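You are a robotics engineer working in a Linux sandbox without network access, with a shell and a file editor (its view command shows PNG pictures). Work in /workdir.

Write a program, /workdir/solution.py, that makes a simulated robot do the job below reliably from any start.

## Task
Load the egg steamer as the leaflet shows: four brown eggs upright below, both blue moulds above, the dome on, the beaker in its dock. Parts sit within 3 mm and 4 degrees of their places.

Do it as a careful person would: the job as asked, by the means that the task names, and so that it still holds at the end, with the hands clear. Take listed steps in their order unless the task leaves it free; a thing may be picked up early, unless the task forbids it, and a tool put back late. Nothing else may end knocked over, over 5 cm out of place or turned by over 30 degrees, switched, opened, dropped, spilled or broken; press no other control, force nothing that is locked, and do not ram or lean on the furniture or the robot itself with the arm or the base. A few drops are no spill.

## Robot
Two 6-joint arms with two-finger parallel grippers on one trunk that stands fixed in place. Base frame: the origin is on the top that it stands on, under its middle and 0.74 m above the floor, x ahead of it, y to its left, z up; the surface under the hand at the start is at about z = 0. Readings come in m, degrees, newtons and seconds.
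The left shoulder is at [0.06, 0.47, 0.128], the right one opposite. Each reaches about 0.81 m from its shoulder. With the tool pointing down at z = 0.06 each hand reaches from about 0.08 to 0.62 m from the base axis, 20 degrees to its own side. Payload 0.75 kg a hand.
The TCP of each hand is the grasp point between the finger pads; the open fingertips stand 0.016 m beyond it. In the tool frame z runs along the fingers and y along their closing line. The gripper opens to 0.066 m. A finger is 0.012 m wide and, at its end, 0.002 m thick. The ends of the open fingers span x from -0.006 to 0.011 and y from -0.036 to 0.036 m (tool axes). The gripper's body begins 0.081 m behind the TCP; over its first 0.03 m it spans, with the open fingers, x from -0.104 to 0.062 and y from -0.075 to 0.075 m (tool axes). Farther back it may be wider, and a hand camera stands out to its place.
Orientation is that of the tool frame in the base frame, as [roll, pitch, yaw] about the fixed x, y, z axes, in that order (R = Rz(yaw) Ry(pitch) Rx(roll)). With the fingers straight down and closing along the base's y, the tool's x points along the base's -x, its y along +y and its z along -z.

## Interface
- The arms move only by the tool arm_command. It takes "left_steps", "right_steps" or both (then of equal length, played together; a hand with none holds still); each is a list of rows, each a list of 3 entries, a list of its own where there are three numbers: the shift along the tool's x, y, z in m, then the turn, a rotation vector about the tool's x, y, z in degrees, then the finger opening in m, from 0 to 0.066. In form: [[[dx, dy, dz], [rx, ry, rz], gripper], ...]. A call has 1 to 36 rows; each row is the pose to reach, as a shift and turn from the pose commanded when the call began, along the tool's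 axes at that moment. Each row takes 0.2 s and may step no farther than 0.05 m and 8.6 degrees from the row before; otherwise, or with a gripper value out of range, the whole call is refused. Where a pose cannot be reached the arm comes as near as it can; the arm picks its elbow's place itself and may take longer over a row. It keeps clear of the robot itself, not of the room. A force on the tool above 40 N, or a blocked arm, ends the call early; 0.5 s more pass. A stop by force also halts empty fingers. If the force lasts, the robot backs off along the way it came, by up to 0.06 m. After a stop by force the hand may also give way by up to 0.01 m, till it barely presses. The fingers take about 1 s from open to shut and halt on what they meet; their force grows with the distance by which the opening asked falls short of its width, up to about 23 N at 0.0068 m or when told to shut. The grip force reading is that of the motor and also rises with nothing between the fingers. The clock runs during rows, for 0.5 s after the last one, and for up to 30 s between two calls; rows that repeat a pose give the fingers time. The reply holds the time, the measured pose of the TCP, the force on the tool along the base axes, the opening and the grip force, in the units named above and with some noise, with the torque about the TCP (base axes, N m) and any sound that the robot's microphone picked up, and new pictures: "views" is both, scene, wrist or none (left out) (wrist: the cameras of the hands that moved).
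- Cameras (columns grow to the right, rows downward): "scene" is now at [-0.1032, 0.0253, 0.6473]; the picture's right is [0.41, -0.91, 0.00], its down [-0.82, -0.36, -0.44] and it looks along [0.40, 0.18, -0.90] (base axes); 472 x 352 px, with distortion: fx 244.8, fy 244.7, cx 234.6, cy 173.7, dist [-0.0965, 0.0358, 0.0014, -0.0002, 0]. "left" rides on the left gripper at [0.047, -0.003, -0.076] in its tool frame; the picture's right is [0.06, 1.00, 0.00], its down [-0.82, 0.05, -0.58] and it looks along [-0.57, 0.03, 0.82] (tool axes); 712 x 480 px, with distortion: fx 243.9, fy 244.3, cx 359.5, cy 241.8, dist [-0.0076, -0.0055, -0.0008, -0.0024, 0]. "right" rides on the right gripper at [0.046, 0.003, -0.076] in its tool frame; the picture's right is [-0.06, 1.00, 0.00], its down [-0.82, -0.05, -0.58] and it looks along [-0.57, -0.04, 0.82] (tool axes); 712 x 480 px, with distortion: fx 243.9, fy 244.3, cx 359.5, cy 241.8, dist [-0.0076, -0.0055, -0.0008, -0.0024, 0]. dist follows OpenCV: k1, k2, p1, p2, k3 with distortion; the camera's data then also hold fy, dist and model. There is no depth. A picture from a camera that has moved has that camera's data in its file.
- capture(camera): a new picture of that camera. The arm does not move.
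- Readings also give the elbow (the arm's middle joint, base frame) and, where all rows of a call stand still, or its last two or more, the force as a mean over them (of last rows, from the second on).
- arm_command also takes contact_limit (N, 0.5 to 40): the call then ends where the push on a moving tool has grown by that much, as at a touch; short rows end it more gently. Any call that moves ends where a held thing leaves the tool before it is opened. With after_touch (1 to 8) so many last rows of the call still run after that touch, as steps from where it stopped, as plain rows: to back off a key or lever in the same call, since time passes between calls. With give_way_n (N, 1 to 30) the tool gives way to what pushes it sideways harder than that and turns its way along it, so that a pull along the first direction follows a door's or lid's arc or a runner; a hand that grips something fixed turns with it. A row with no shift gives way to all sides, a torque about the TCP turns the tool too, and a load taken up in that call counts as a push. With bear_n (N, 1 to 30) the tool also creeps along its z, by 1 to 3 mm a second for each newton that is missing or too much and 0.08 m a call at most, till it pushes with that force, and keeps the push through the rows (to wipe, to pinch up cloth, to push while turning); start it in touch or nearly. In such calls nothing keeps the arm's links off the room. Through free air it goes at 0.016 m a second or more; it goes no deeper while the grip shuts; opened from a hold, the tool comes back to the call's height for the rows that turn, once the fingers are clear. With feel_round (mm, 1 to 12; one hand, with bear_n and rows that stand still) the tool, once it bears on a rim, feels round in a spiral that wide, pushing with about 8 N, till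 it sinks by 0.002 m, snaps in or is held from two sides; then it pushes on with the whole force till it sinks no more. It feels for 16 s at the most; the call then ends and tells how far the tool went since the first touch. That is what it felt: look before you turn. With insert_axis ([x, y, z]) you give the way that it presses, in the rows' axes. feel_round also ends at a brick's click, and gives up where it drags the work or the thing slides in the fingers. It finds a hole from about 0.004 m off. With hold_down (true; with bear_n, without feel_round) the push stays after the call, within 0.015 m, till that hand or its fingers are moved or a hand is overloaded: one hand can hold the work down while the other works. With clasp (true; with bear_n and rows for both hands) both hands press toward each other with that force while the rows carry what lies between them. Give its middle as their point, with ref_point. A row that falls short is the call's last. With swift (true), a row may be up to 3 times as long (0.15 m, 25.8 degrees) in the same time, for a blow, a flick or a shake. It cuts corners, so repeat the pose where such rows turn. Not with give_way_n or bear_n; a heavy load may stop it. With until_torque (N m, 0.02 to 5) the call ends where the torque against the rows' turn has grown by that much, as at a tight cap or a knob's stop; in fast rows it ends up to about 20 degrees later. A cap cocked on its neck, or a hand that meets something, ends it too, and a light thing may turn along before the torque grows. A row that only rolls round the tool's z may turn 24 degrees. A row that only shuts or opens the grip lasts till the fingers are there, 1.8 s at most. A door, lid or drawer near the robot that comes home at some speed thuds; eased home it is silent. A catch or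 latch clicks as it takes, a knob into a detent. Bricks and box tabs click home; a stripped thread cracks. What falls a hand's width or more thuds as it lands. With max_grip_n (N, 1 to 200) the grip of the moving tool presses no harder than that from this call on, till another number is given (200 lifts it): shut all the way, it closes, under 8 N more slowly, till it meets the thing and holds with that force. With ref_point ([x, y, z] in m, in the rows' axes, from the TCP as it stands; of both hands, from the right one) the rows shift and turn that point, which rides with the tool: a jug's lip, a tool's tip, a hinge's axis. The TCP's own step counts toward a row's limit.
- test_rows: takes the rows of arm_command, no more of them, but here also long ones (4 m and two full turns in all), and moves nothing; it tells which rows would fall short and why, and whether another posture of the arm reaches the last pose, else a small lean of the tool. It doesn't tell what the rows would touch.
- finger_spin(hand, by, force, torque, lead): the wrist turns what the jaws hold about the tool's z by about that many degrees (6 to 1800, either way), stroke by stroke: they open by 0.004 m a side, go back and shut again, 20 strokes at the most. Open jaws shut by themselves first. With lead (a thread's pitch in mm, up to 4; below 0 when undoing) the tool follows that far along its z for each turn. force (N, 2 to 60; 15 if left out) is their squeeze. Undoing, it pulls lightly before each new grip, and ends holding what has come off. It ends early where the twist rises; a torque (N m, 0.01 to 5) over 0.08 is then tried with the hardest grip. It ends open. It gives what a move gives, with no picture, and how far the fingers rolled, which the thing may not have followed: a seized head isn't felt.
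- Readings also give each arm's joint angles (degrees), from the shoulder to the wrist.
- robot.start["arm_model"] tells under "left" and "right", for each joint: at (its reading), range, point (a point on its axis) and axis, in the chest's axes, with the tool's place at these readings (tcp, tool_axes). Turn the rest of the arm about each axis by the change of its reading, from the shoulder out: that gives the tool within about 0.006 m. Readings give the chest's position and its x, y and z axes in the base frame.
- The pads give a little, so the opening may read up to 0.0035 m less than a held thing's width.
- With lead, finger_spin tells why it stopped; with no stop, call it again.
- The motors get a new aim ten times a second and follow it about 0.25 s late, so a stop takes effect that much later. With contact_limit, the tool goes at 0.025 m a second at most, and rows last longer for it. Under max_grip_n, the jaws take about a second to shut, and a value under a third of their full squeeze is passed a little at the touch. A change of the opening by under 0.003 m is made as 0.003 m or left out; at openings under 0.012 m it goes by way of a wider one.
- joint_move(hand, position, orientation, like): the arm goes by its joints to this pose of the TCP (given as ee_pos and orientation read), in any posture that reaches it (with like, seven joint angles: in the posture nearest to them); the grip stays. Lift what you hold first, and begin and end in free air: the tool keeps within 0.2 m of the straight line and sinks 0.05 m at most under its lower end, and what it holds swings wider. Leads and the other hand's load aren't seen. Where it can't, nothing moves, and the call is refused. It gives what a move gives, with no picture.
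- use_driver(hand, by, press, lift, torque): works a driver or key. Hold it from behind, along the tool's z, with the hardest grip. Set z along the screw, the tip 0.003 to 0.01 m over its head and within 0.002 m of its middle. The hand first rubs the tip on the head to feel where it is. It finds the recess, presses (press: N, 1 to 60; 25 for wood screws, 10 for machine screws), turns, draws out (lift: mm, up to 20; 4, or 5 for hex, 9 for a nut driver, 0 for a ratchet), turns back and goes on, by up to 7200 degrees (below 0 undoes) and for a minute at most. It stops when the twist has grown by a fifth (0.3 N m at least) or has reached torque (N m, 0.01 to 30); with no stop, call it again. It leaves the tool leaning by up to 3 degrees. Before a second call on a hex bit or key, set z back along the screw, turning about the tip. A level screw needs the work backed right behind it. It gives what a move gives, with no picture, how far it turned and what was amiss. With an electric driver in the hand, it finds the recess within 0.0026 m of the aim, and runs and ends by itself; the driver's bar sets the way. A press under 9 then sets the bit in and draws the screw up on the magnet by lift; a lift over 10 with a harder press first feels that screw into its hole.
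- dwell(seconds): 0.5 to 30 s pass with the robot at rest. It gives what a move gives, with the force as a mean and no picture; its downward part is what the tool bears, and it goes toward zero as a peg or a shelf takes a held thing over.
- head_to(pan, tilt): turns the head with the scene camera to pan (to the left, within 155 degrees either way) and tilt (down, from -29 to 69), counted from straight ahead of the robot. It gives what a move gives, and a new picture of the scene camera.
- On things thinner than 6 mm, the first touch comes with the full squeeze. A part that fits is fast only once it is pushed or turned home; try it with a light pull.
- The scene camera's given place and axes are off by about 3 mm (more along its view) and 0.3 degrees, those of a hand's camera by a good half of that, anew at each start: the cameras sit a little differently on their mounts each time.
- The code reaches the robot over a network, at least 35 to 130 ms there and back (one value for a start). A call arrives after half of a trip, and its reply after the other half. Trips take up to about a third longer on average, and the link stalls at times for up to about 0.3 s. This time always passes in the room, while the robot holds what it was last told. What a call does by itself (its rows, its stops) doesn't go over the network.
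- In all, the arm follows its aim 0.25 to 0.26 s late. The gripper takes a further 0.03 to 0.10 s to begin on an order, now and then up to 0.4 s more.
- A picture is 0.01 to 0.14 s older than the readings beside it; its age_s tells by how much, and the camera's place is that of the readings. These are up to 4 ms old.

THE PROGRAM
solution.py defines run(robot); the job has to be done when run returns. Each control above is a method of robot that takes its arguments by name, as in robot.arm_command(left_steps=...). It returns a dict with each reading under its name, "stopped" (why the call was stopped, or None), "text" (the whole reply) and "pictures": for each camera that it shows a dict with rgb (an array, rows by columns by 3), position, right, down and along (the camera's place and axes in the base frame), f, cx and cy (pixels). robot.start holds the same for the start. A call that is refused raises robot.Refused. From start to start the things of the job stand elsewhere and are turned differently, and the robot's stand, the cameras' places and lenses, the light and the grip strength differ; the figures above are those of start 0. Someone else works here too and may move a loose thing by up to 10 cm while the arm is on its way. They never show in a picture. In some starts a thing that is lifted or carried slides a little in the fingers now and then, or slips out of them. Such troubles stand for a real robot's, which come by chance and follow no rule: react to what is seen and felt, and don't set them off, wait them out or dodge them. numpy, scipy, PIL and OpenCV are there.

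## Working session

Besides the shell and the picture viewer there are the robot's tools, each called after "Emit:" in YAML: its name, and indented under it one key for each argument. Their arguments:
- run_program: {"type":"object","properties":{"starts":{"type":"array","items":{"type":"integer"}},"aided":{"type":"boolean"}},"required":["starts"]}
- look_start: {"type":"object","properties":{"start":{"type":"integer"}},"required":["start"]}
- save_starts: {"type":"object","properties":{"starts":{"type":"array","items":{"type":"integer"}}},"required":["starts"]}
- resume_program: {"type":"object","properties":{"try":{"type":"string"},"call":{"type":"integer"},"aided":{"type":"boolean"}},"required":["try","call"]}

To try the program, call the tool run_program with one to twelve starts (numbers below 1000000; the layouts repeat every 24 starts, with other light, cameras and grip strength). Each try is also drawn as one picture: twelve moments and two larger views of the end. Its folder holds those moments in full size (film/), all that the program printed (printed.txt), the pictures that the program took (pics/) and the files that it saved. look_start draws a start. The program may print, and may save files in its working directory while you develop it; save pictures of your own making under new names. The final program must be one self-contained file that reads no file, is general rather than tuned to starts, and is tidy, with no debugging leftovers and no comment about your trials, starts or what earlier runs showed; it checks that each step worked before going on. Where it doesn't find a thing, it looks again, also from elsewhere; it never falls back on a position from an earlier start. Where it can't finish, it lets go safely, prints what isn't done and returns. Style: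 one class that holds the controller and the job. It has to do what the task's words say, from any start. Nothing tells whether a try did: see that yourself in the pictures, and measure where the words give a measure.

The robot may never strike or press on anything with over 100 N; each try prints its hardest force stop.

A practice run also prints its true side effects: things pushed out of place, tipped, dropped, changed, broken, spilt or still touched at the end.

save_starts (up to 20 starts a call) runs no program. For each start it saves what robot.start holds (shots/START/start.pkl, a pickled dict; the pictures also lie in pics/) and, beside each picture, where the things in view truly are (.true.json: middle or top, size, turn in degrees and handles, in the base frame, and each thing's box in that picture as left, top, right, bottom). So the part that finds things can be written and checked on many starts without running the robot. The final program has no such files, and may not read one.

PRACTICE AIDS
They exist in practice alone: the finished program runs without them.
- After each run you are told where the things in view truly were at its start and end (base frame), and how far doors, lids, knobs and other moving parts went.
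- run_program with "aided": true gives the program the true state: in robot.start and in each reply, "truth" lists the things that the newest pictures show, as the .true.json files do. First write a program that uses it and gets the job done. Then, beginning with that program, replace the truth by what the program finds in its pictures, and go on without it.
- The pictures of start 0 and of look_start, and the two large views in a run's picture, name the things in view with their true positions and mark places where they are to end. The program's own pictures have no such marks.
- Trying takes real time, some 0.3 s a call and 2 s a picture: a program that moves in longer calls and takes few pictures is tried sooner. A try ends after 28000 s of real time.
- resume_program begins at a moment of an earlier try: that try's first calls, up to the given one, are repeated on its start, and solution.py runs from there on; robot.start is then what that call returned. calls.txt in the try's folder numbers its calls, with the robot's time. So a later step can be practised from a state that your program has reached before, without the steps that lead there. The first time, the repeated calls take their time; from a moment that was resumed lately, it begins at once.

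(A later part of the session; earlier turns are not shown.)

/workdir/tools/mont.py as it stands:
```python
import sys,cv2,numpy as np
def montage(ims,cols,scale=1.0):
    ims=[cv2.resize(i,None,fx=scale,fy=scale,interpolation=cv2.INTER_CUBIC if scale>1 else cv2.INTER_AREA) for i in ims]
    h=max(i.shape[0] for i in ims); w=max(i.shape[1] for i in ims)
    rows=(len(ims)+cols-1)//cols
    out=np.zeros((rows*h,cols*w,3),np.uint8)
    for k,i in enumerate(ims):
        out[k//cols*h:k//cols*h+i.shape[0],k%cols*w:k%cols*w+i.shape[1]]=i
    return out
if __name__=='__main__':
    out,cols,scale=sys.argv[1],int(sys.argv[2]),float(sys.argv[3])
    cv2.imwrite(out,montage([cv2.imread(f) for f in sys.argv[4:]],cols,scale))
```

```bash
cd /workdir; cat dev/src/p3_vision.py
```

```text
# ---------------------------------------------------------------------------- vision

EDGE_WAYS = 8
NUDGE = 1e-5
NUDGES = pose_of(np.vstack([np.zeros(6), NUDGE * np.eye(6)]))


def camera_as_read(picture):
    axes = np.array([picture["right"], picture["down"], picture["along"]]).T
    return frame(picture["position"], Rotation.from_matrix(axes).as_matrix())


def view_of(picture):
    """A picture's lens and pixels. The maps made from it are added when they are first needed."""
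    smooth = cv2.GaussianBlur(picture["rgb"].astype(np.float32), (0, 0), 0.6)
    grain = float(np.median(length(smooth[::4, 1::4] - smooth[::4, :-1:4][:, :smooth[:, 1::4].shape[1]])))
    return Record(focal=np.array([picture["f"], picture["fy"]]), centre=np.array([picture["cx"], picture["cy"]]),
                  distortion=picture["dist"], smooth=smooth, faintest=max(1.6, 1.5 * grain),
                  masked=np.zeros(smooth.shape[:2], np.uint8), edge_map=None, colour_maps=None)


def project(view, points):
    """Pixels of points given in the camera's frame."""
    flat = points[..., :2] / np.maximum(points[..., 2:], 0.004)
    k1, k2, p1, p2, k3 = view.distortion
    bent = flat * np.minimum(1, 1.8 / (length(flat)[..., None] + 1e-9))
    x, y = bent[..., X], bent[..., Y]
    r2 = x * x + y * y
    gain = 1 + r2 * (k1 + r2 * (k2 + r2 * k3))
    skew = np.stack([2 * p1 * x * y + p2 * (r2 + 2 * x * x), p1 * (r2 + 2 * y * y) + 2 * p2 * x * y], -1)
    return (flat * gain[..., None] + skew) * view.focal + view.centre


def cells(view, pixels):
    rows, columns = view.masked.shape
    return (np.clip(pixels[..., 1] + 0.5, 0, rows - 1).astype(int),
            np.clip(pixels[..., 0] + 0.5, 0, columns - 1).astype(int))


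def in_sight(view, pixels):
    inside = ((pixels > 3) & (pixels < np.array(view.masked.shape[::-1]) - 4)).all(-1)
    return inside & (view.masked[cells(view, pixels)] == 0)


def mask_bodies(view, bodies, border):
    """Leave out of the view what these convex bodies (points in the camera's frame) cover."""
    for points in bodies:
        if (points[:, Z] > 0.01).any():
            hull = cv2.convexHull(np.clip(project(view, points), -5000, 5000).astype(np.int32))
            cv2.fillConvexPoly(view.masked, hull, 1)
            cv2.polylines(view.masked, [hull], True, 1, 2 * border)


def silhouette(points, eye):
    """Evenly spaced points round a convex body as the eye sees it, and the way the outline runs at each."""
    sight = unit(points.mean(0) - eye)
    across = unit(np.cross(sight, (0.6, 0.8, 0.01)))
    rays = points - eye
    flat = rays @ np.c_[across, np.cross(across, sight)] / np.maximum(rays @ sight, 0.004)[:, None]
    corners = points[cv2.convexHull(flat.astype(np.float32), returnPoints=False)[:, 0]]
    corners = np.vstack([corners, corners[:1]])
    run = np.r_[0, np.cumsum(length(np.diff(corners, axis=0)))]
    marks = np.linspace(0, run[-1], max(40, int(run[-1] / (4 * MM))), endpoint=False)
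    behind, here, ahead = (np.stack([np.interp((marks + step) % run[-1], run, axis) for axis in corners.T], -1)
                           for step in (-1.5 * MM, 0, 1.5 * MM))
    return here, unit(ahead - behind)


def unblocked(points, eye, blockers):
    """Blockers are (pose of this thing in their frame, their solids)."""
    free = np.ones(len(points), bool)
    for into, solids in blockers:
        free &= ~hidden_by(solids, moved(into, points), moved(into, eye[None])[0], 0.8 * MM)
    return free


def visible_edges(view, model, pose, blockers):
    """Points on the edges that show of a thing at this pose in the camera's frame, their ways and tints."""
    eye = inverse(pose)[:3, 3]
    drawing = model.near if length(eye) / view.focal[0] < 1.7 * MM else model.far
    rims = drawing.rims
    facing = (unit(eye - rims[:, :3]) * rims[:, 3:6]).sum(1)
    rims = rims[(facing >= rims[:, 9]) & (facing <= rims[:, 10]) & (eye[Z] > rims[:, Z])]
    rims = rims[~hidden_by(model.solids, rims[:, :3], eye, -0.5 * MM)]
    rows = [np.c_[rims[:, :3], np.cross((0, 0, 1), rims[:, 3:6]), rims[:, 6:9]]]
    for points, tint in drawing.bodies:
        points, ways = silhouette(points, eye)
        rows.append(np.c_[points, ways, np.tile(tint, (len(points), 1))])
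    rows = np.vstack(rows)
    rows = rows[in_sight(view, project(view, moved(pose, rows[:, :3])))]
    rows = rows[unblocked(rows[:, :3], eye, blockers)]
    return rows[:, :3], rows[:, 3:6], rows[:, 6:]


def edge_normals(view, pose, points, ways):
    """Pixels of edge points, their outward normals, and how a twist of the thing moves them along these."""
    pixels = project(view, moved(pose @ NUDGES, points))
    along = unit(project(view, moved(pose, points + NUDGE * ways)) - pixels[0])
    normals = np.c_[-along[:, 1], along[:, 0]]
    return pixels[0], normals, ((pixels[1:] - pixels[0]) * normals).sum(-1).T / NUDGE


def edge_offsets(view, pixels, normals, tints, reach):
    """How far along each normal a fitting edge lies, in pixels, and whether there is one."""
    steps = np.arange(-reach - 1, reach + 1.01, 0.5)
    line = pixels[:, None] + steps[:, None] * normals[:, None]
    along = np.c_[-normals[:, 1], normals[:, 0]][:, None]
    lanes = [cv2.remap(view.smooth, (line + side * along).astype(np.float32), None, cv2.INTER_CUBIC,
                       borderMode=cv2.BORDER_REPLICATE) for side in (-1.5, 0, 1.5)]
    mean = sum(lanes) / 3
    change = mean[:, 2:] - mean[:, :-2]
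    strength = length(change)
    slant = length(lanes[2] - lanes[0])[:, 1:-1] / 3
    fitting = ((change * tints[:, None]).sum(-1) >= -0.1 * strength) & (strength > view.faintest) & (slant < 0.45 * strength)
    before, here, after = strength[:, :-2], strength[:, 1:-1], strength[:, 2:]
    score = ((here >= after) & (here > before) & fitting[:, 1:-1]) * np.sqrt(here) * np.exp(-(steps[2:-2] / reach) ** 2)
    best = np.arange(len(pixels)), score.argmax(1)
    peak = 0.25 * (before[best] - after[best]) / np.minimum(before[best] + after[best] - 2 * here[best], -1e-6)
    return steps[2:-2][best[1]] + np.clip(peak, -0.5, 0.5), score[best] > 0


def fit_edges(view, model, pose, guess, doubt, blockers, reaches=(3, 2, 1.5, 1.5)):
    """Draw a thing's pose in the camera's frame onto the picture's edges, held near the guess by its doubt.

    The picture's evidence comes back as: slopes @ (twist from the fitted pose) = pulls, with unit noise.
    """
    stiffness = np.linalg.inv(doubt)
    for reach in reaches:
        points, ways, tints = visible_edges(view, model, pose, blockers)
        if len(points) < 12:
            return None
        pixels, normals, slopes = edge_normals(view, pose, points, ways)
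        offsets, found = edge_offsets(view, pixels, normals, tints, reach)
        astray = twist_of(inverse(guess) @ pose)
        trust = found * min(1, 30 / len(points)) / 0.25 ** 2
        step = np.zeros(6)
        for tolerance in np.array([0.8, 0.5, 0.3, 0.25]) * reach:
            weights = trust / (1 + ((offsets - slopes @ step) / tolerance) ** 2)
            step = np.linalg.solve(slopes.T * weights @ slopes + stiffness,
                                   slopes.T * weights @ offsets - stiffness @ astray)
        pose = pose @ pose_of(step)
    misses = offsets - slopes @ step
    evidence = np.linalg.qr(np.sqrt(weights)[:, None] * np.c_[slopes, misses], mode="r")[:6]
    astray += step
    return Record(pose=pose, slopes=evidence[:, :6], pulls=evidence[:, 6], count=len(points),
                  match=float(np.mean(found * np.exp(-(misses / 0.7) ** 2))), strain=astray @ stiffness @ astray)


def edge_map(view):
    """For each of a few ways that an edge can run, every pixel's distance from the nearest such edge."""
    if view.edge_map is None:
        soft = cv2.GaussianBlur(view.smooth, (0, 0), 0.8)
        slopes = np.stack([cv2.Sobel(soft, -1, 1, 0), cv2.Sobel(soft, -1, 0, 1)])
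        strongest = (slopes ** 2).sum(0).argmax(-1)
        dx, dy = np.take_along_axis(slopes, strongest[None, ..., None], -1)[..., 0]
        edges = cv2.Canny((4 * dx).astype(np.int16), (4 * dy).astype(np.int16), 18 * view.faintest, 32 * view.faintest,
                          L2gradient=True) > 0
        rows, columns = np.nonzero(edges & (view.masked == 0))
        ways = np.arctan2(dy[rows, columns], dx[rows, columns])
        view.edge_map = np.empty((EDGE_WAYS, *edges.shape), np.float32)
        for index in range(EDGE_WAYS):
            alike = abs(wrapped(ways - index * np.pi / EDGE_WAYS, np.pi)) < 20 * DEG
            blank = np.ones(edges.shape, np.uint8)
            blank[rows[alike], columns[alike]] = 0
            view.edge_map[index] = cv2.distanceTransform(blank, cv2.DIST_L2, 3)
    return view.edge_map


def likely_poses(view, model, guess, doubt, blockers, count=4):
    """A few poses within the doubt about the guess at which the thing's edges lie near the picture's."""
    points, ways, _ = visible_edges(view, model, guess, blockers)
    if len(points) < 12:
        return []
    random = np.random.default_rng(0)
    chosen = random.permutation(len(points))[:110]
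    points = points[chosen]
    normals = edge_normals(view, guess, points, ways[chosen])[1]
    layers = np.round(np.arctan2(normals[:, 1], normals[:, 0]) / np.pi * EDGE_WAYS).astype(int) % EDGE_WAYS
    root = np.linalg.cholesky(doubt).T

    def rate(draws, tolerance):
        pixels = project(view, moved(guess @ pose_of(draws @ root), points))
        near = 1 / (1 + (edge_map(view)[(layers, *cells(view, pixels))] / tolerance) ** 2)
        return np.where(in_sight(view, pixels), near, 0.3).mean(-1) - 0.003 * (draws ** 2).sum(-1), pixels

    def distinct_best(scores, pixels, number, apart):
        best = []
        while len(best) < number and scores.max() > -1:
            best.append(scores.argmax())
            scores = np.where(length(pixels[:, ::10] - pixels[best[-1], ::10]).mean(-1) < apart, -1, scores)
        return best

    draws = 1.2 * random.standard_normal((2000, 6))
    scores, pixels = rate(draws, 3.0)
    sway = max(length(pixels - pixels.mean(0)).mean(), 2.0)
    draws = draws[distinct_best(scores, pixels, 10, 3.0)]
    for size, tolerance in zip(np.geomspace(0.5, min(0.2, 1.5 / sway), 5), (3.0, 2.5, 2.0, 1.5, 1.2)):
        trials = draws[:, None] + size * np.vstack([np.zeros(6), random.standard_normal((49, 6))])
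        scores = rate(trials.reshape(-1, 6), tolerance)[0].reshape(len(draws), -1)
        draws = trials[np.arange(len(draws)), scores.argmax(1)]
    return list(guess @ pose_of(draws[distinct_best(*rate(draws, 1.2), count, 1.5)] @ root))


def best_fit(view, model, guess, doubt, blockers, wide):
    """The best fit from the guess itself and, in a wide search, from other likely poses."""
    starts = [guess] + (likely_poses(view, model, guess, doubt, blockers) if wide else [])
    fits = [fit_edges(view, model, start, guess, doubt, blockers) for start in starts]
    fits = [fit for fit in fits if fit]
    most = max((fit.count for fit in fits), default=0)
    return max(fits, key=lambda fit: fit.match * (fit.count / most) ** 0.3 - 0.003 * fit.strain, default=None)


def colour_maps(view, camera):
    """How well each pixel goes with each named colour. The table's own colour is the measure."""
    if view.colour_maps is None:
        logs = np.log(view.smooth + 8)
        tones = np.stack([logs[..., 0] - logs[..., 1], logs[..., 2] - logs[..., 1], logs[..., 1]], -1)
        pixels = project(view, moved(inverse(camera), grid(np.arange(0.03, 0.52, 0.01), np.arange(-0.3, 0.7, 0.01), [0])))
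        table = tones[cells(view, pixels[in_sight(view, pixels)])]
        if len(table) < 20:
            table = tones[::8, ::8].reshape(-1, 3)
        table = table[table[:, 1] - table[:, 0] >= np.median(table[:, 1] - table[:, 0])]
        tones -= np.median(table[table[:, 2] >= np.percentile(table[:, 2], 30)], 0)
        likeness = {name: 1 / (1 + (((tones - np.float32(mean)) / np.float32(width)) ** 2).sum(-1) / 8) ** 3
                    for name, (mean, width) in COLOURS.items()}
        view.colour_maps = {name: 1.2 * like / (like + (name != "table") * likeness["table"] + 0.2) for name, like in likeness.items()}
    return view.colour_maps


def colour_scores(view, camera, model, poses):
    """How well the colours go with the thing at each of these poses in the base frame; 1 at best."""
    maps = colour_maps(view, camera)
    total = 0
    for colour, points, weight in model.patches:
        pixels = project(view, moved(inverse(camera) @ poses, points))
        total = total + weight * np.where(in_sight(view, pixels), maps[colour][cells(view, pixels)], 0.2).mean(-1)
    return total / sum(weight for _, _, weight in model.patches if weight > 0)


def colour_candidates(view, camera, model, spots, count):
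    """Upright poses at a few of these spots (n x 3) where the colours suggest the thing, each in all quarter turns."""
    colour, points, _ = model.patches[0]
    pixels = project(view, moved(inverse(camera) @ frame(spots), points[::2]))
    promise = (colour_maps(view, camera)[colour][cells(view, pixels)] * in_sight(view, pixels)).mean(-1)
    spots = spots[promise > 0.5 * promise.max()]
    turns = np.arange(0, model.period, 12 * DEG) if model.period else [0.0]
    quarters = np.arange(0, model.period - DEG, np.pi / 2) if model.period else [0.0]
    candidates = []
    if len(spots):
        scores = np.stack([colour_scores(view, camera, model, frame(spots, about(Z, turn))) for turn in turns], -1)
        while len(candidates) < count * len(quarters) and scores.max() > 0.1:
            spot, turn = np.unravel_index(scores.argmax(), scores.shape)
            candidates += [frame(spots[spot], about(Z, turns[turn] + quarter)) for quarter in quarters]
            scores[length(spots - spots[spot]) < max(0.025, 0.4 * model.radius)] = 0
    return candidates
```

```bash
cd /workdir; cat dev/src/p4_job.py
```

```text
# ---------------------------------------------------------------------------- the job's figures

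# Errors of an arm: joint offsets, sag for each N m, the camera's mount; then their deviations.
OFFSET, SAG, MOUNT, ARM_ERRORS = slice(0, 6), slice(6, 12), slice(12, 18), 18
ARM_DOUBT = np.r_[np.array([1.2, 1.2, 1.2, 2, 2, 2, 0.01, 0.1, 0.15, 0.6, 0.6, 0.6]) * DEG,
                  np.full(3, 1.3 * MM), np.full(3, 0.2 * DEG)]
SCENE = slice(2 * ARM_ERRORS, 2 * ARM_ERRORS + 6)
SCENE_DOUBT = np.r_[3 * MM, 3 * MM, 5 * MM, np.full(3, 0.35 * DEG)]

REACH = 0.588
ROW_SHIFT, ROW_TURN = 0.035, 7 * DEG
WIDE_OPEN = 0.066
GOOD_MATCH, POOR_MATCH = 0.6, 0.4
TRIES = 7

# What is looked for, in this order: how many there are, and the least score that counts as a find.
SOUGHT = {"leaflet": (1, 0.25), "base": (1, 0.38), "holder": (1, 0.25), "rack": (1, 0.27), "dome": (1, 0.42),
          "tier": (1, 0.3), "pan": (1, 0.36), "egg": (4, 0.45), "mould": (2, 0.35), "beaker": (1, 0.2)}


def grip(point, depth, width, slack, force, pitches):
    """Where a part is held, how far beyond the TCP, its width there, the opening's slack, and the squeeze (N)."""
    return Record(point=np.array(point) * MM, depth=depth * MM, width=width * MM, slack=slack * MM, force=force,
                  pitches=np.array(pitches) * DEG)


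GRIPS = {
    "pan": grip((0, 0, 14), 11, 2.7, 16, 200, (0,)),
    "rack": grip((0, 0, 43), 5, 16, 20, 200, (0, 10, 20, 30, -10, -20)),
    "egg": grip((0, 0, 28), 7, 43, 19, 8, (0, 12, 24, 36, -12, -24)),
    "tier": grip((0, 0, 78), 4, 13, 20, 200, (0, 10, 20, 30, 40, -10)),
    "mould": grip((0, 0, 27), 6, 48, 17, 6, (0, 12, 24, 36, -12, -24)),
    "dome": grip((0, 0, 59), 7, 28, 20, 200, (0, 10, 20, 30, -10, -20)),
    "beaker": grip((0, 0, 50), 3, 35, 20, 8, (0, 15, 30, -15, -25, -35, -45)),
}


def step(kind, host, places, height, entry):
    """A part goes to one of these places on its host, and is guided for the last millimetres (entry)."""
    return Record(kind=kind, host=host, seats=frame([(x * MM, y * MM, height * MM) for x, y in places]), entry=entry * MM)


STEPS = [step("pan", "base", [(0, 0)], 29.3, 22), step("rack", "base", [(0, 0)], 51, 10),
         step("egg", "rack", RACK_HOLES, -11.4, 8), step("tier", "base", [(0, 0)], 54, 7),
         step("mould", "tier", TIER_RINGS, 59, 5), step("dome", "tier", [(0, 0)], 59, 7),
         step("beaker", "base", [DOCK], 3, 26)]


# ---------------------------------------------------------------------------- controller and job

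class SteamerLoader:
    """A step that goes wrong raises RuntimeError; the job then looks round and tries it afresh."""

    def __init__(self, robot):
        self.robot = robot
        self.errors = np.zeros(SCENE.stop)
        self.doubt = np.diag(np.r_[ARM_DOUBT, ARM_DOUBT, SCENE_DOUBT] ** 2)
        self.things, self.scores = [], []
        self.arms = [self.new_arm(name, index) for index, name in enumerate(("left", "right"))]
        self.note(robot.start)
        for arm in self.arms:
            arm.aim = arm.read_pose
            arm.mount = inverse(arm.read_pose) @ camera_as_read(robot.start["pictures"][arm.name])

    def new_arm(self, name, index):
        links = links_of(self.robot.start["arm_model"][name], np.array(self.robot.start["chest position"]))
        return Record(name=name, links=links, slot=slice(index * ARM_ERRORS, (index + 1) * ARM_ERRORS), joints=None,
                      held=None, opening=WIDE_OPEN, squeeze=200, lag_bias=np.zeros((2, 6)),
                      rest=frame(links.shoulder * [0, 1, 0] + (0.25, 0, 0.27)) @ pointing(0))

    # ------------------------------------------------------------------------ what is known

    def note(self, reply):
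        """Take in the readings of a reply. The farther a joint turns, the less its old offset holds."""
        for arm in self.arms:
            if arm.name + "_ee_pos" in reply:
                rotation = Rotation.from_euler("xyz", reply[arm.name + "_orientation"], degrees=True).as_matrix()
                arm.read_pose = frame(reply[arm.name + "_ee_pos"], rotation)
                arm.gap = reply[arm.name + "_finger_gap"]
                joints = joints_for(arm.links, arm.read_pose)
                if arm.joints is not None:
                    index = np.arange(6) + arm.slot.start
                    self.doubt[index, index] += (0.1 * DEG) ** 2 * abs(joints - arm.joints)
                arm.joints = joints
        return reply

    def load(self, arm):
        return arm.held.model.mass if arm.held else 0.0

    def tool_pose(self, arm, joints=None, errors=None):
        """Where the tool truly is at these readings."""
        joints = arm.joints if joints is None else joints
        errors = (self.errors if errors is None else errors)[..., arm.slot]
        torques = weight_torques(arm.links, joints, self.load(arm))
        return chain(arm.links, joints + errors[..., OFFSET] + errors[..., SAG] * torques).tool

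    def readings_for(self, arm, poses):
        """The joint readings at which the tool truly has these poses."""
        aims = poses
        for _ in range(3):
            aims = aims @ inverse(self.tool_pose(arm, joints_for(arm.links, aims))) @ poses
        return joints_for(arm.links, aims)

    def camera_pose(self, view, errors=None):
        errors = self.errors if errors is None else errors
        if view.arm is None:
            return view.as_read @ pose_of(errors[..., SCENE])
        return self.tool_pose(view.arm, view.joints, errors) @ view.arm.mount @ pose_of(errors[..., view.arm.slot][..., MOUNT])

    def place_of(self, thing, errors=None):
        return self.tool_pose(thing.holder, errors=errors) @ thing.pose if thing.holder else thing.pose

    def of_kind(self, kind):
        return [thing for thing in self.things if thing.kind == kind and not thing.lost]

    def add_thing(self, kind):
        slot = slice(len(self.doubt), len(self.doubt) + 6)
        self.doubt = np.pad(self.doubt, (0, 6))
        self.things.append(Record(kind=kind, model=SHAPES[kind], slot=slot, pose=np.eye(4), holder=None, seat=None, lost=True))

    def assume(self, thing, pose, doubt):
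        """Forget what was known of a thing's pose and begin again from this one."""
        thing.pose, thing.lost = pose, False
        self.doubt[thing.slot] = self.doubt[:, thing.slot] = 0
        self.doubt[thing.slot, thing.slot] = doubt

    # ------------------------------------------------------------------------ looking

    def look(self, arm=None):
        """A new view from a hand's camera or the scene camera, with the robot's own bodies masked."""
        name = arm.name if arm else "scene"
        picture = self.note(self.robot.capture(camera=name))["pictures"][name]
        view = view_of(picture)
        view.arm, view.joints, view.as_read = arm, arm and arm.joints, camera_as_read(picture)
        into_camera = inverse(self.camera_pose(view))
        for other in self.arms:
            bodies = [moved(self.tool_pose(other), points) for points in hand_bodies(other.gap)]
            if other is arm:
                bodies = bodies[:2]
            else:
                limbs = chain(other.links, other.joints)
                cube = grid((-0.03, 0.03), (-0.03, 0.03), (-0.03, 0.03))
                bodies += [np.vstack([limbs.elbow + cube, end + cube]) for end in (limbs.wrist, other.links.shoulder)]
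            mask_bodies(view, [moved(into_camera, points) for points in bodies], 7 if arm else 2)
        return view

    def blockers(self, thing, pose, eye):
        """The other things that may stand between an eye and a thing at this pose."""
        found = []
        for other in self.things:
            if other is not thing and not other.lost and len(other.model.solids):
                place = self.place_of(other)
                sight, offset = eye - pose[:3, 3], place[:3, 3] - pose[:3, 3]
                aside = length(offset - np.clip(offset @ sight / (sight @ sight), 0, 1) * sight)
                if aside < thing.model.radius + other.model.radius + other.model.height:
                    found.append((inverse(place) @ pose, other.model.solids))
        return found

    def relation(self, view, thing):
        """A thing's pose in the camera's frame, and how it changes with all that the filter keeps."""
        errors = self.errors + NUDGE * np.vstack([np.zeros(len(self.errors)), np.eye(len(self.errors))])
        poses = inverse(self.camera_pose(view, errors)) @ self.place_of(thing, errors)
        slopes = np.zeros((6, len(self.doubt)))
        slopes[:, :len(self.errors)] = twist_of(inverse(poses[0]) @ poses[1:]).T / NUDGE
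        slopes[:, thing.slot] = np.eye(6)
        return poses[0], slopes

    def fit(self, view, thing, slack=0.0):
        """Fit a thing to a view, allowing for the filter's doubt and this much more."""
        guess, slopes = self.relation(view, thing)
        camera, place = self.camera_pose(view), self.place_of(thing)
        doubt = slopes @ self.doubt @ slopes.T + spread(0.25, 0.2) + slack
        sway = np.sqrt(np.trace(doubt[:3, :3]) + np.trace(doubt[3:, 3:]) * thing.model.radius ** 2)
        wide = sway * view.focal[0] / length(guess[:3, 3]) > 2.5
        fit = best_fit(view, thing.model, guess, doubt, self.blockers(thing, place, camera[:3, 3]), wide)
        if fit:
            fit.slack = slack
        return fit

    def absorb(self, view, thing, fit):
        """Update the filter with a fit. Blur biases a fit by a share of a pixel, which matters most for its depth."""
        self.doubt[thing.slot, thing.slot] += fit.slack
        middle = frame((0, 0, thing.model.height / 2))
        sight = inverse(fit.pose @ middle)[:3, 3]
        blur = 0.3 * length(sight) / view.focal[0]
        bias = spread(np.hypot(blur / MM, 0.2), np.hypot(blur / thing.model.radius / DEG, 0.15))
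        bias[:3, :3] += np.outer(sight, sight) * (2 * blur / thing.model.radius) ** 2
        bias[3:5, 3:5] *= 4
        noise = np.eye(len(fit.pulls)) + fit.slopes @ seen_from(inverse(middle), bias) @ fit.slopes.T
        errors, poses = self.errors, [other.pose for other in self.things]
        change = np.zeros(len(self.doubt))
        for _ in range(2):
            guess, slopes = self.relation(view, thing)
            slopes = fit.slopes @ slopes
            surprise = fit.pulls - fit.slopes @ twist_of(inverse(fit.pose) @ guess) + slopes @ change
            gain = np.linalg.solve(slopes @ self.doubt @ slopes.T + noise, slopes @ self.doubt).T
            change = gain @ surprise
            self.errors = errors + change[:len(errors)]
            for other, pose in zip(self.things, poses):
                other.pose = pose @ pose_of(change[other.slot])
        kept = np.eye(len(self.doubt)) - gain @ slopes
        self.doubt = kept @ self.doubt @ kept.T + gain @ noise @ gain.T

    def measure(self, view, thing, slack=None):
        """True if the thing shows where it was expected or within the slack, False if not, None if it is hidden."""
        fit = self.fit(view, thing)
        if fit is None or fit.count < 20:
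            return None
        if slack is not None and (fit.match < GOOD_MATCH or fit.strain > 12):
            wider = self.fit(view, thing, slack)
            if wider and wider.count >= 20 and wider.match - 0.004 * wider.strain > fit.match - 0.004 * fit.strain + 0.08:
                fit = wider
        if fit.match < POOR_MATCH or fit.strain > 30:
            return False
        self.absorb(view, thing, fit)
        return True

    def slack_of(self, thing):
        """How a thing may have shifted since it was last seen: in the fingers, or on what it stands on."""
        if thing.holder:
            return seen_from(thing.pose, np.diag(np.r_[4 * MM, 1 * MM, 5 * MM, 3 * DEG, 8 * DEG, 3 * DEG] ** 2))
        upright = frame(thing.pose[:3, 3])
        return seen_from(inverse(upright) @ thing.pose, spread(8, 7, 0.01, 0.01))

    def study(self, arm, *subjects):
        """Look with a hand's camera and measure the subjects and the large things near by. Tells how each subject did."""
        view = self.look(arm)
        eye = self.camera_pose(view)[:3, 3]
        near = [thing for thing in self.things if not thing.lost and thing.kind in ("base", "tier", "rack")
                and length(self.place_of(thing)[:3, 3] - eye) < 0.35]
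        results = {}
        for thing in near + list(subjects):
            if id(thing) not in results:
                wanted = any(thing is subject for subject in subjects)
                results[id(thing)] = self.measure(view, thing, self.slack_of(thing) if wanted else None)
        return [results[id(subject)] for subject in subjects]

    def vacant(self, spots, kind):
        """Whether a thing of this kind could have its middle at each of these spots on the table."""
        free = (block_distances(MAST[:1], spots[:, None])[:, 0] > 0)
        for other in self.things:
            if not other.lost and not other.holder and (other.kind, kind) != ("holder", "egg"):
                free &= block_distances(other.model.blocks, moved(inverse(other.pose), spots)[:, None]).min(-1) > 0.008
        return free

    def search(self, view, thing):
        """Look for a thing all over the table."""
        camera = self.camera_pose(view)
        spacing = 0.005 if thing.model.radius < 0.05 else 0.01
        spots = grid(np.arange(-0.04, 0.68, spacing), np.arange(-0.36, 0.78, spacing), [0])
        if thing.kind == "leaflet":
            spots = spots[(spots[:, X] > 0.4) & (spots[:, Y] > -0.1)]
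        best, doubt = (0.0, None), spread(5, 6 if thing.model.period else 0.1, 0.1, 0.1)
        for pose in colour_candidates(view, camera, thing.model, spots[self.vacant(spots, thing.kind)], 3):
            guess = inverse(camera) @ pose
            fit = best_fit(view, thing.model, guess, doubt + spread(0.5, 0.3), self.blockers(thing, pose, camera[:3, 3]), True)
            if fit and fit.count >= 20 and self.vacant((camera @ fit.pose)[None, :3, 3], thing.kind):
                pose = camera @ fit.pose
                score = fit.match * colour_scores(view, camera, thing.model, pose)
                self.scores.append((thing.kind, score, pose))
                best = max(best, (score, frame(pose[:3, 3] * [1, 1, 0], about(Z, heading(pose)))), key=lambda entry: entry[0])
        if best[0] > SOUGHT[thing.kind][1]:
            self.assume(thing, best[1], doubt)
        return not thing.lost

    def review(self, view):
        """Check the known things against a view, and search it for those that are lost."""
        for thing in self.things:
            if not thing.lost and not thing.holder and thing.seat is None and thing.kind != "leaflet":
                thing.lost = self.measure(view, thing) is False
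        for thing in self.things:
            if thing.lost:
                self.search(view, thing)

    # ------------------------------------------------------------------------ room to move

    def reachable(self, arm, poses):
        joints = joints_for(arm.links, poses)
        span = length(poses[..., :3, 3] - arm.links.hand * poses[..., :3, Z] - arm.links.shoulder)
        within = (joints > arm.links.limits[:, 0] + 7 * DEG) & (joints < arm.links.limits[:, 1] - 7 * DEG)
        return within.all(-1) & (span < REACH + MM) & (joints[..., 4] > 14 * DEG) & (abs(joints[..., 3]) < 100 * DEG)

    def clearance(self, arm, poses, gap, apart=(), cargo=False):
        """The least room round the hand, the arm and, with cargo, the held thing at each of these tool poses."""
        points, extra = hand_points(gap)
        if cargo and arm.held:
            skin = moved(arm.held.pose, arm.held.model.skin)
            points, extra = np.vstack([points, skin]), np.r_[extra, np.zeros(len(skin))]
        limbs = chain(arm.links, joints_for(arm.links, poses))
        forearm = limbs.wrist[:, None] + np.linspace(0, 1, 9)[:, None] * (limbs.elbow - limbs.wrist)[:, None]
        points, extra = np.concatenate([moved(poses, points), forearm], 1), np.r_[extra, np.full(9, 0.04)]
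        obstacles = [(np.eye(4), MAST)] + [(frame(other.links.shoulder * [1, 1, 0]), TURRET) for other in self.arms]
        obstacles += [(thing.pose, thing.model.blocks) for thing in self.things
                      if not thing.lost and not thing.holder and not any(thing is other for other in apart)]
        obstacles += [(self.tool_pose(other), solid((105, 80, 40), -240, 16)[None]) for other in self.arms if other is not arm]
        room = np.minimum(points[..., Z], 0.05 + extra)
        for pose, blocks in obstacles:
            local = moved(inverse(pose), points)
            low = np.r_[(blocks[:, :2] - blocks[:, 2:4]).min(0), blocks[:, 5].min()] - 0.09
            high = np.r_[(blocks[:, :2] + blocks[:, 2:4]).max(0), blocks[:, 6].max()] + 0.09
            near = (length(np.maximum(np.maximum(low - local, local - high) + 0.09, 0)) < room)
            room[near] = np.minimum(room[near], distance_from(blocks, local[near]))
        return (room - extra).min(-1)

    def effort(self, arm, poses, gap, apart=(), rise=0.03):
        """How awkward it is to work at each of these tool poses and to come down to it; infinite if it can't be done."""
        flat = poses.reshape(-1, 4, 4)
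        efforts = np.full(len(flat), np.inf)
        able = self.reachable(arm, flat) & self.reachable(arm, raised(flat, rise)) & (flat[:, Z, Z] < -0.45)
        if able.any():
            room = np.minimum(self.clearance(arm, flat[able], gap, apart), self.clearance(arm, raised(flat[able], rise), gap, apart))
            joints = joints_for(arm.links, flat[able])
            span = length(chain(arm.links, joints).wrist - arm.links.shoulder)
            efforts[able] = (np.where(room > 1.5 * MM, 2 * np.maximum(1 - room / 0.012, 0) ** 2, np.inf)
                             + np.maximum(span - 0.54, 0) / 0.04 + np.maximum(30 * DEG - joints[:, 4], 0) / (15 * DEG)
                             + 0.15 * joints[:, 5] ** 2 + 0.5 * joints[:, 3] ** 2)
        return efforts.reshape(poses.shape[:-2])

    def paths(self, arm, start, goal):
        """Ways from one tool pose to another: up, across and down, the lowest and most direct first."""
        hub = arm.links.shoulder[:2] * [0, 0.55] + (0.3, 0)
        swing = heading(goal @ inverse(start))
        rest = twist_of(inverse(spin(swing) @ start) @ goal) * [0, 0, 0, 1, 1, 1]
        for extra, vias, turn in itertools.product((0, 0.02, 0.04, 0.07, 0.11, 0.16), ([], [hub]),
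                                                   (swing, swing - np.sign(swing) * 2 * np.pi)):
            height = max(start[Z, 3], goal[Z, 3]) + extra
            corners = np.array([start[:2, 3], *vias, goal[:2, 3]])
            run = np.r_[0, np.cumsum(length(np.diff(corners, axis=0)) + 1e-6)]
            shares = np.linspace(0, 1, 2 + int(max(run[-1] / 0.015, abs(turn) / (6 * DEG), length(rest) / (6 * DEG))))
            across = spin(turn * shares) @ start @ pose_of(shares[:, None] * rest)
            across[:, :3, 3] = np.c_[np.interp(shares * run[-1], run, corners[:, X]),
                                     np.interp(shares * run[-1], run, corners[:, Y]), 0 * shares + height]
            up, down = (frame([(0, 0, z) for z in np.linspace(0, height - end[Z, 3], 2 + int((height - end[Z, 3]) / 0.015))]) @ end
                        for end in (start, goal))
            path = np.concatenate([up, across, down[::-1]])
            wrist = path[:, :3, 3] - arm.links.hand * path[:, :3, Z] - arm.links.shoulder
            allowed = np.sqrt(np.maximum(REACH ** 2 - wrist[:, Z] ** 2, 0))
            path[:, :2, 3] -= unit(wrist[:, :2]) * np.maximum(length(wrist[:, :2]) - allowed, 0)[:, None]
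            yield path

    def route(self, arm, goal):
        """A path to the goal with room all the way."""
        start = self.tool_pose(arm)
        gap = max(arm.gap, arm.opening)
        ends = self.clearance(arm, np.stack([start, goal]), gap, cargo=True)
        best = -2 * MM, None
        for path in self.paths(arm, start, goal):
            joints = joints_for(arm.links, path)
            margins = np.minimum(joints - arm.links.limits[:, 0], arm.links.limits[:, 1] - joints)
            if margins.min() < 2 * DEG or abs(np.diff(joints, axis=0)).max() > 35 * DEG:
                continue
            from_ends = length(path[:, None, :3, 3] - [start[:3, 3], goal[:3, 3]])
            wanted = np.minimum((ends - 2 * MM + 0.25 * np.maximum(from_ends - 0.02, 0)).min(1), 0.02)
            shortfall = (self.clearance(arm, path, gap, cargo=True) - wanted).min()
            if shortfall > 0:
                return path
            best = max(best, (shortfall + 6 * MM, path), key=lambda entry: entry[0])
        if best[1] is None:
            raise RuntimeError(f"no clear way for the {arm.name} hand")
        return best[1]

    # ------------------------------------------------------------------------ moving

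    def lag_band(self, arm, joints):
        """The least and the most by which the joints' aims differ from their readings, through weight and friction."""
        torques = weight_torques(arm.links, joints, self.load(arm))
        middle = -torques * np.array([0, 0.12, 0.075, 0.3, 0.3, 0.3]) * DEG
        half = (np.array([0.18, 0.33, 0.22, 0.2, 0.2, 0.2]) + 0.042 * abs(torques)) * DEG
        return middle - half + arm.lag_bias[0], middle + half + arm.lag_bias[1]

    def command(self, arm, aims):
        """Send these commanded tool poses as rows."""
        for first in range(0, len(aims), 36):
            part = np.array(aims[first:first + 36])
            rows = [[twist[:3].tolist(), (twist[3:] / DEG).tolist(), arm.opening] for twist in twist_of(inverse(arm.aim) @ part)]
            reply = self.note(self.robot.arm_command(**{arm.name + "_steps": rows}, views="none", max_grip_n=arm.squeeze))
            arm.aim = part[-1]
            if reply["stopped"]:
                arm.aim = arm.read_pose
                raise RuntimeError(f"the {arm.name} arm was stopped: {reply['stopped']}")

    def follow(self, arm, path, pace=ROW_SHIFT, free=True):
        """Lead the tool along true poses, aiming ahead of the joints by their lag. In free air, learn that lag."""
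        joints = np.vstack([arm.joints, self.readings_for(arm, np.array(path))])
        tools = chain(arm.links, joints).tool
        steps = twist_of(inverse(tools[:-1]) @ tools[1:])
        run = np.r_[0, np.cumsum(np.maximum(length(steps[:, :3]) / pace, length(steps[:, 3:]) / ROW_TURN) + 1e-6)]
        shares = np.linspace(0, 1, 2 + int(1.25 * run[-1]))[1:]
        shares -= 0.2 * np.sin(2 * np.pi * shares) / (2 * np.pi)
        joints = np.stack([np.interp(shares * run[-1], run, column) for column in joints.T], -1)
        low, high = self.lag_band(arm, arm.joints)
        side = np.clip((joints_for(arm.links, arm.aim) - arm.joints - low) / (high - low), 0, 1)
        aims = [arm.aim]
        for before, here, low, high in zip(np.vstack([arm.joints, joints]), joints, *self.lag_band(arm, joints)):
            side = np.clip(side + (here - before) / (0.15 * DEG), 0, 1)
            aim = chain(arm.links, here + low + side * (high - low)).tool
            twist = twist_of(inverse(aims[-1]) @ aim)
            count = 1 + int(max(length(twist[:3]) / 0.048, length(twist[3:]) / (8.3 * DEG)))
            aims += list(aims[-1] @ pose_of(np.arange(1, count + 1)[:, None] / count * twist))
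        self.command(arm, aims[1:] + aims[-1:])
        if free:
            miss = np.clip(joints[-1] - arm.joints, -0.6 * DEG, 0.6 * DEG)
            arm.lag_bias += 0.3 * miss * np.stack([side == 0, side == 1])

    def travel(self, arm, goal):
        self.follow(arm, self.route(arm, goal))

    def glide(self, arm, goal, pace=0.012, free=True):
        """Go straight to a pose near by."""
        start = self.tool_pose(arm)
        twist = twist_of(inverse(start) @ goal)
        self.follow(arm, start @ pose_of(np.linspace(0, 1, 2 + int(length(twist[:3]) / 0.01))[1:, None] * twist), pace, free)

    def settle(self, arm, goal, tolerance, point=np.eye(4)):
        """Go to a pose near by, and correct till a point that rides with the tool is within the tolerance sideways."""
        for _ in range(5):
            self.glide(arm, goal)
            miss = twist_of(inverse(goal @ point) @ self.tool_pose(arm) @ point)
            shift = (goal @ point)[:3, :3] @ miss[:3]
            if length(shift[:2]) < tolerance and abs(shift[Z]) < 2 * tolerance and length(miss[3:]) < tolerance / 0.07:
                return

    def set_fingers(self, arm, opening, squeeze=200):
        arm.opening, arm.squeeze = float(min(opening, WIDE_OPEN)), squeeze
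        self.command(arm, [arm.aim] * 3)

    def park(self, arm):
        if length(self.tool_pose(arm)[:3, 3] - arm.rest[:3, 3]) > 0.05:
            self.travel(arm, arm.rest)
```

```bash
cd /workdir; cat dev/src/p5_job.py dev/devlog.py tools/dv.py
```

```text
    # ------------------------------------------------------------------------ choosing

    def grasps(self, kind):
        """Tool poses in a part's frame from which it can be held, by pitch and by yaw."""
        hold = GRIPS[kind]
        if kind == "pan":
            walls = [frame(about(Z, side * np.pi / 2) @ (0, (PAN[1 - side % 2] * MM - hold.width / 2), hold.point[Z]))
                     @ pointing(side * np.pi / 2 + flip) for side in range(4) for flip in (0, np.pi)]
            return np.array([walls]) @ frame((0, 0, -hold.depth))
        yaws = np.arange(0, 360, 15) * DEG
        return frame(hold.point) @ pointing(yaws, hold.pitches[:, None]) @ frame((0, 0, -hold.depth))

    def free_seats(self, task):
        """The seats of a step that are still empty, as (index, pose)."""
        host = self.of_kind(task.host)
        if not host:
            raise RuntimeError(f"the {task.host} isn't found")
        taken = [thing.seat for thing in self.of_kind(task.kind)]
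        return [(index, host[0].pose @ seat) for index, seat in enumerate(task.seats) if index not in taken]

    def best_grasp(self, arm, thing, seats):
        """The effort of the easiest way for this hand to take a thing to one of the seats, and its grasp."""
        hold, grasps = GRIPS[thing.kind], self.grasps(thing.kind)
        picks = thing.pose @ grasps
        taking = self.effort(arm, picks, hold.width + hold.slack, [thing]) + np.where(abs(picks[..., Z, Y]) < 0.25, 0, np.inf)
        turns = spin(np.array([0, np.pi] if thing.model.period else [0]))
        places = (np.array(seats)[:, None] @ turns).reshape(-1, 1, 1, 4, 4) @ grasps
        placing = self.effort(arm, raised(places, self.drop(thing.kind)), hold.width + hold.slack / 3, [thing]).min(0)
        total = taking + (placing if thing.model.period else placing.min(1, keepdims=True)) + 2.5 * hold.pitches[:, None] ** 2
        best = np.unravel_index(total.argmin(), total.shape)
        return total[best], grasps[best]

    def drop(self, kind):
        """The pan's outer finger stays above the ledge, so the pan is let go a little above its seat."""
        return 15 * MM if kind == "pan" else 0.0

    def vantage(self, arm, thing, view, near):
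        """A pose about the one given from which the hand's camera sees the thing well."""
        shifts = grid((-0.1, -0.05, 0, 0.05, 0.1), (-0.1, -0.05, 0, 0.05, 0.1), (0.03, 0.06, 0.1))
        poses = frame(shifts) @ near
        able = self.reachable(arm, poses)
        able[able] = self.clearance(arm, poses[able], arm.opening, cargo=True) > 0.012
        best = -np.inf, None
        for pose, shift in zip(poses[able], shifts[able]):
            camera = pose @ arm.mount
            blockers = [(inverse(pose @ other.pose if other is arm.held else self.place_of(other)) @ thing.pose, other.model.solids)
                        for other in self.things if other is not thing and not other.lost and len(other.model.solids)
                        and (other is arm.held or length(self.place_of(other)[:2, 3] - thing.pose[:2, 3]) < 0.15)]
            relative = inverse(camera) @ thing.pose
            points, ways, _ = visible_edges(view, thing.model, relative, blockers)
            if len(points) >= 20:
                slopes = edge_normals(view, relative, points, ways)[2] * np.repeat([MM, DEG], 3)
                score = np.linalg.slogdet(slopes.T @ slopes + np.eye(6))[1] - 12 * length(shift)
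                best = max(best, (score, pose), key=lambda entry: entry[0])
        if best[1] is None:
            raise RuntimeError(f"no place to see the {thing.kind} from")
        return best[1]

    def blank_view(self, arm):
        """What a hand's camera would have in sight, for choosing where to look from."""
        view = view_of(self.robot.start["pictures"][arm.name])
        mask_bodies(view, [moved(inverse(arm.mount), points) for points in hand_bodies(arm.opening or arm.gap)[:2]], 12)
        return view

    # ------------------------------------------------------------------------ taking and putting

    def inspect(self, arm, thing, near):
        """Go where the hand's camera sees a thing well, and measure it."""
        self.travel(arm, self.vantage(arm, thing, self.blank_view(arm), near))
        seen, *_ = self.study(arm, thing, *filter(None, [arm.held]))
        if not seen:
            thing.lost = True
            raise RuntimeError(f"the {thing.kind} isn't where it was")

    def take(self, arm, thing, grasp):
        hold = GRIPS[thing.kind]
        arm.opening, arm.squeeze = min(hold.width + hold.slack, WIDE_OPEN), 200
        self.inspect(arm, thing, thing.pose @ grasp)
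        self.travel(arm, raised(thing.pose @ grasp, 0.035))
        if self.study(arm, thing) == [False]:
            thing.lost = True
            raise RuntimeError(f"the {thing.kind} was moved")
        self.settle(arm, thing.pose @ grasp, 1.2 * MM)
        self.set_fingers(arm, 0, hold.force)
        if abs(arm.gap - hold.width + MM) > max(2.2 * MM, 0.12 * hold.width):
            raise RuntimeError(f"the fingers shut to {arm.gap:.4f} m on the {thing.kind}")
        pose = inverse(self.tool_pose(arm)) @ thing.pose
        pose[Y, 3] -= (pose @ grasp)[Y, 3]
        thing.holder, thing.seat, arm.held = arm, None, thing
        self.assume(thing, pose, seen_from(pose, spread(1.5, 2)))
        self.glide(arm, raised(self.tool_pose(arm), 0.03))
        self.check_hold(arm)

    def check_hold(self, arm, *others):
        thing = arm.held
        self.doubt[thing.slot, thing.slot] += seen_from(thing.pose, spread(0.7, 1))
        if arm.gap < 0.4 * GRIPS[thing.kind].width or self.study(arm, thing, *others)[0] is False:
            raise RuntimeError(f"the {thing.kind} isn't in the fingers as it was")

    def put(self, arm, task):
        thing, host = arm.held, self.of_kind(task.host)[0]
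        hold, drop = GRIPS[thing.kind], self.drop(thing.kind)
        turns = spin(np.array([0, np.pi]) if thing.model.period else np.arange(0, 360, 10) * DEG)
        indices, seats = zip(*self.free_seats(task))
        tools = raised(np.array(seats)[:, None] @ turns @ inverse(thing.pose), drop)
        efforts = self.effort(arm, tools, hold.width + hold.slack / 3)
        choice, turn = np.unravel_index(efforts.argmin(), efforts.shape)
        if np.isinf(efforts.min()):
            raise RuntimeError(f"the {thing.kind} can't be put in as it is held")
        seat = task.seats[indices[choice]] @ turns[turn]

        def tool_at(height):
            target = host.pose @ seat
            if not thing.model.period:
                target = target @ spin(heading(inverse(target) @ tools[choice, turn] @ thing.pose))
            return raised(target @ inverse(thing.pose), height)

        self.inspect(arm, host, tool_at(task.entry))
        self.travel(arm, tool_at(task.entry + 0.02))
        self.check_hold(arm, host)
        self.settle(arm, tool_at(task.entry + 3 * MM), 0.7 * MM, thing.pose)
        self.glide(arm, tool_at(drop - 1.5 * MM), 0.004, free=False)
        self.check_hold(arm, host)
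        print("before release", np.round(twist_of(inverse(host.pose @ seat) @ self.place_of(thing)) / np.repeat([MM, DEG], 3), 1))
        self.set_fingers(arm, hold.width + max(hold.slack / 3, 0.0125 - hold.width))
        pose = raised(self.place_of(thing), -drop)
        thing.holder, thing.seat, arm.held = None, indices[choice], None
        self.assume(thing, pose, seen_from(frame((0, 0, -thing.model.height / 2)), spread(1.5, 2)))
        self.glide(arm, raised(self.tool_pose(arm), 0.04), free=False)
        arm.opening = WIDE_OPEN
        self.inspect(arm, thing, self.tool_pose(arm) @ frame((0, 0, 0.03)))
        print("after release", np.round(twist_of(inverse(host.pose @ seat) @ self.place_of(thing)) / np.repeat([MM, DEG], 3), 1))

    # ------------------------------------------------------------------------ the job

    def survey(self):
        for arm in reversed(self.arms):
            self.follow(arm, self.route(arm, raised(self.tool_pose(arm), max(0.27 - self.tool_pose(arm)[Z, 3], 0.001))))
            self.park(arm)
        for kind, (count, _) in SOUGHT.items():
            for _ in range(count):
                self.add_thing(kind)
        self.review(self.look())

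    def calibrate(self, arm, thing):
        for yaw, pitch in ((0, 0), (-80, -15), (40, -15)):
            bearing = np.arctan2(*(thing.pose[:2, 3] - arm.links.shoulder[:2])[::-1])
            self.inspect(arm, thing, frame(thing.pose[:3, 3] + (0, 0, 0.1)) @ pointing(bearing + yaw * DEG, pitch * DEG))

    def work_on(self, task):
        seats = [pose for _, pose in self.free_seats(task)]
        options = [(*self.best_grasp(arm, thing, seats), arm, thing) for arm in self.arms[:1]
                   for thing in self.of_kind(task.kind) if thing.seat is None]
        effort, grasp, arm, thing = min(options, key=lambda option: option[0])
        if np.isinf(effort):
            raise RuntimeError(f"no way to take the {task.kind}")
        self.take(arm, thing, grasp)
        self.put(arm, task)

    def run(self):
        self.survey()
        self.calibrate(self.arms[0], self.of_kind("base")[0])
        for task in STEPS:
            for _ in task.seats:
                self.work_on(task)
        self.park(self.arms[0])


def run(robot):
    SteamerLoader(robot).run()


# ======================================================================= DEV LOGGING (not in the final program)
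import pickle, traceback, time
np.set_printoptions(precision=1, suppress=True, linewidth=200)
LOG, EVENTS = [], []
U6 = np.repeat([MM, DEG], 3)


class Tap:
    def __init__(s, robot):
        s.robot, s.start, s.t = robot, robot.start, 0
        s.keep('start', {}, robot.start)

    def keep(s, name, kw, r):
        s.t = r.get('t', s.t)
        LOG.append((name, kw, {**r, 'pictures': {c: {k: v for k, v in p.items() if k != 'rgb'} for c, p in r.get('pictures', {}).items()}}))

    def __getattr__(s, name):
        def call(**kw):
            r = getattr(s.robot, name)(**kw)
            s.keep(name, kw, r)
            return r
        return call


class Dev(SteamerLoader):
    def say(s, *a):
        print(f'[{len(LOG) - 1} t{s.robot.t:.0f}]', *a)

    def fit(s, view, thing, *a, **k):
        f = super().fit(view, thing, *a, **k)
        s.fits.append(f)
        return f

    def absorb(s, view, thing, fit):
        EVENTS.append(dict(ev='fit', call=len(LOG) - 1, arm=view.arm and view.arm.name, joints=view.joints, kind=thing.kind, slot=thing.slot.start, held=bool(thing.holder),
                           load=s.load(view.arm) if view.arm else 0, fit=fit, seat=thing.seat, guess=s.relation(view, thing)[0], place=s.place_of(thing), errors=s.errors.copy(),
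                           others=[(o.kind, s.place_of(o)) for o in s.things if o is not thing and not o.lost], camera=s.camera_pose(view), gap=view.arm and view.arm.gap))
        super().absorb(view, thing, fit)

    def measure(s, view, thing, *a, **k):
        s.fits = []
        guess = s.relation(view, thing)[0]
        r = super().measure(view, thing, *a, **k)
        fs = [f for f in s.fits if f]
        EVENTS.append(dict(ev='measure', call=len(LOG) - 1, arm=view.arm and view.arm.name, kind=thing.kind, result=r, guess=guess, fits=fs, gap=view.arm and view.arm.gap,
                           others=[(o.kind, inverse(s.camera_pose(view)) @ s.place_of(o)) for o in s.things if o is not thing and not o.lost]))
        if fs and (view.arm or not r) or a and a[0] is not None:
            s.say('   see', view.arm.name[0] if view.arm else 'S', thing.kind + '*' * bool(thing.holder), r, *[f'n{f.count} m{f.match:.2f} s{f.strain:.0f}' for f in fs],
                  twist_of(inverse(guess) @ fs[-1].pose) / U6 if fs else '')
        return r

    def search(s, view, thing, *a, **k):
        n = len(s.scores)
        r = super().search(view, thing, *a, **k)
        s.say('search', thing.kind, r, thing.pose[:3, 3] * 1e3, round(heading(thing.pose) / DEG), [round(float(x), 2) for x in sorted((x[1] for x in s.scores[n:]), reverse=True)[:3]])
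        return r

    def follow(s, arm, path, *a, **k):
        before = arm.joints, arm.aim, arm.lag_bias.copy()
        try:
            super().follow(arm, path, *a, **k)
        finally:
            T = s.tool_pose(arm)
            EVENTS.append(dict(ev='move', call=len(LOG) - 1, arm=arm.name, before=before, joints=arm.joints, aim=arm.aim, goal=path[-1], got=T, load=s.load(arm), a=a, k=k,
                               want=s.readings_for(arm, path[-1])))
            s.say('  move', arm.name[0], path[-1][:3, 3] * 1e3, 'miss', (T[:3, 3] - path[-1][:3, 3]) * 1e3, twist_of(T @ inverse(path[-1]))[3:] / DEG, 'F', LOG[-1][2].get(arm.name + '_force'))

    def set_fingers(s, arm, *a, **k):
        super().set_fingers(arm, *a, **k)
        s.say('  fingers', a, 'gap', arm.gap, LOG[-1][2][arm.name + '_finger_force'])

    def take(s, arm, thing, grasp, *a, **k):
        T = thing.pose @ grasp
        s.say('TAKE', arm.name, thing.kind, thing.pose[:3, 3] * 1e3, 'joints', joints_for(arm.links, T) / DEG, 'lean', round(180 - lean(T) / DEG))
        return super().take(arm, thing, grasp, *a, **k)

    def put(s, arm, *a, **k):
        s.say('PUT', arm.name, arm.held.kind)
        return super().put(arm, *a, **k)


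def run(robot):
    job = Dev(Tap(robot))
    t0 = time.process_time()
    try:
        job.run()
    except Exception:
        print(traceback.format_exc())
    for arm in job.arms:
        print(arm.name, 'errors', np.round(job.errors[arm.slot][:6] / DEG, 2).tolist(), np.round(job.errors[arm.slot][6:12] / DEG, 2).tolist(), job.errors[arm.slot][12:18] / U6, np.round(arm.lag_bias / DEG, 2).tolist())
    print('cpu', time.process_time() - t0, 'calls', len(LOG), 'pictures', sum(n == 'capture' for n, _, _ in LOG))
    pickle.dump((LOG, EVENTS), open('log.pkl', 'wb'))
import sys,pickle,json,time;sys.path[:0]=['/workdir/dev','/workdir/tools']
from sol import *
from mont import montage
np.set_printoptions(precision=2,suppress=True,linewidth=190)
KIND={'egg steamer base':'base','water pan':'pan','egg rack':'rack','brown egg':'egg','upper tier':'tier','blue egg bite mould':'mould','steamer dome':'dome','water beaker':'beaker','wooden egg holder':'holder'}
def true_things(T):
    o=[]
    for t in T:
        k=KIND.get(t['name'])
        if k:
            P=frame([*t['centre'][:2],t['foot_top_z'][0]],about(Z,t['yaw']*DEG))
            o.append((k,P@frame((-.023,0,0)) if k=='base' else P))
    return o
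def overlay(view,items,scale=2,box=None,blockers=()):
    im=np.clip(view.smooth[:,:,::-1],0,255).astype(np.uint8).copy()
    im[cv2.morphologyEx(view.masked,cv2.MORPH_GRADIENT,np.ones((2,2)))>0]=(255,0,255)
    im=cv2.resize(im,None,fx=scale,fy=scale,interpolation=cv2.INTER_CUBIC);U=[]
    for it in items:
        k,pose=it[:2]
        P,W,t=visible_edges(view,SHAPES[k],pose,it[2] if len(it)>2 else blockers)
        if not len(P): continue
        u,n,_=edge_normals(view,pose,P,W);d,f=edge_offsets(view,u,n,t,1.5);U.append(u)
        for a,ok in zip(u,f&(abs(d)<.7)): cv2.circle(im,tuple(np.round(((a+.5)*scale-.5)*8).astype(int)),8,(0,255,0) if ok else (0,0,255),-1,cv2.LINE_AA,3)
    if box=='auto' and U: u=np.vstack(U);box=(*np.maximum(u.min(0)-12,0),*(u.max(0)+12))
    if box is not None and box!='auto': x0,y0,x1,y1=(np.array(box)*scale).astype(int);im=im[y0:y1,x0:x1]
    return im
```

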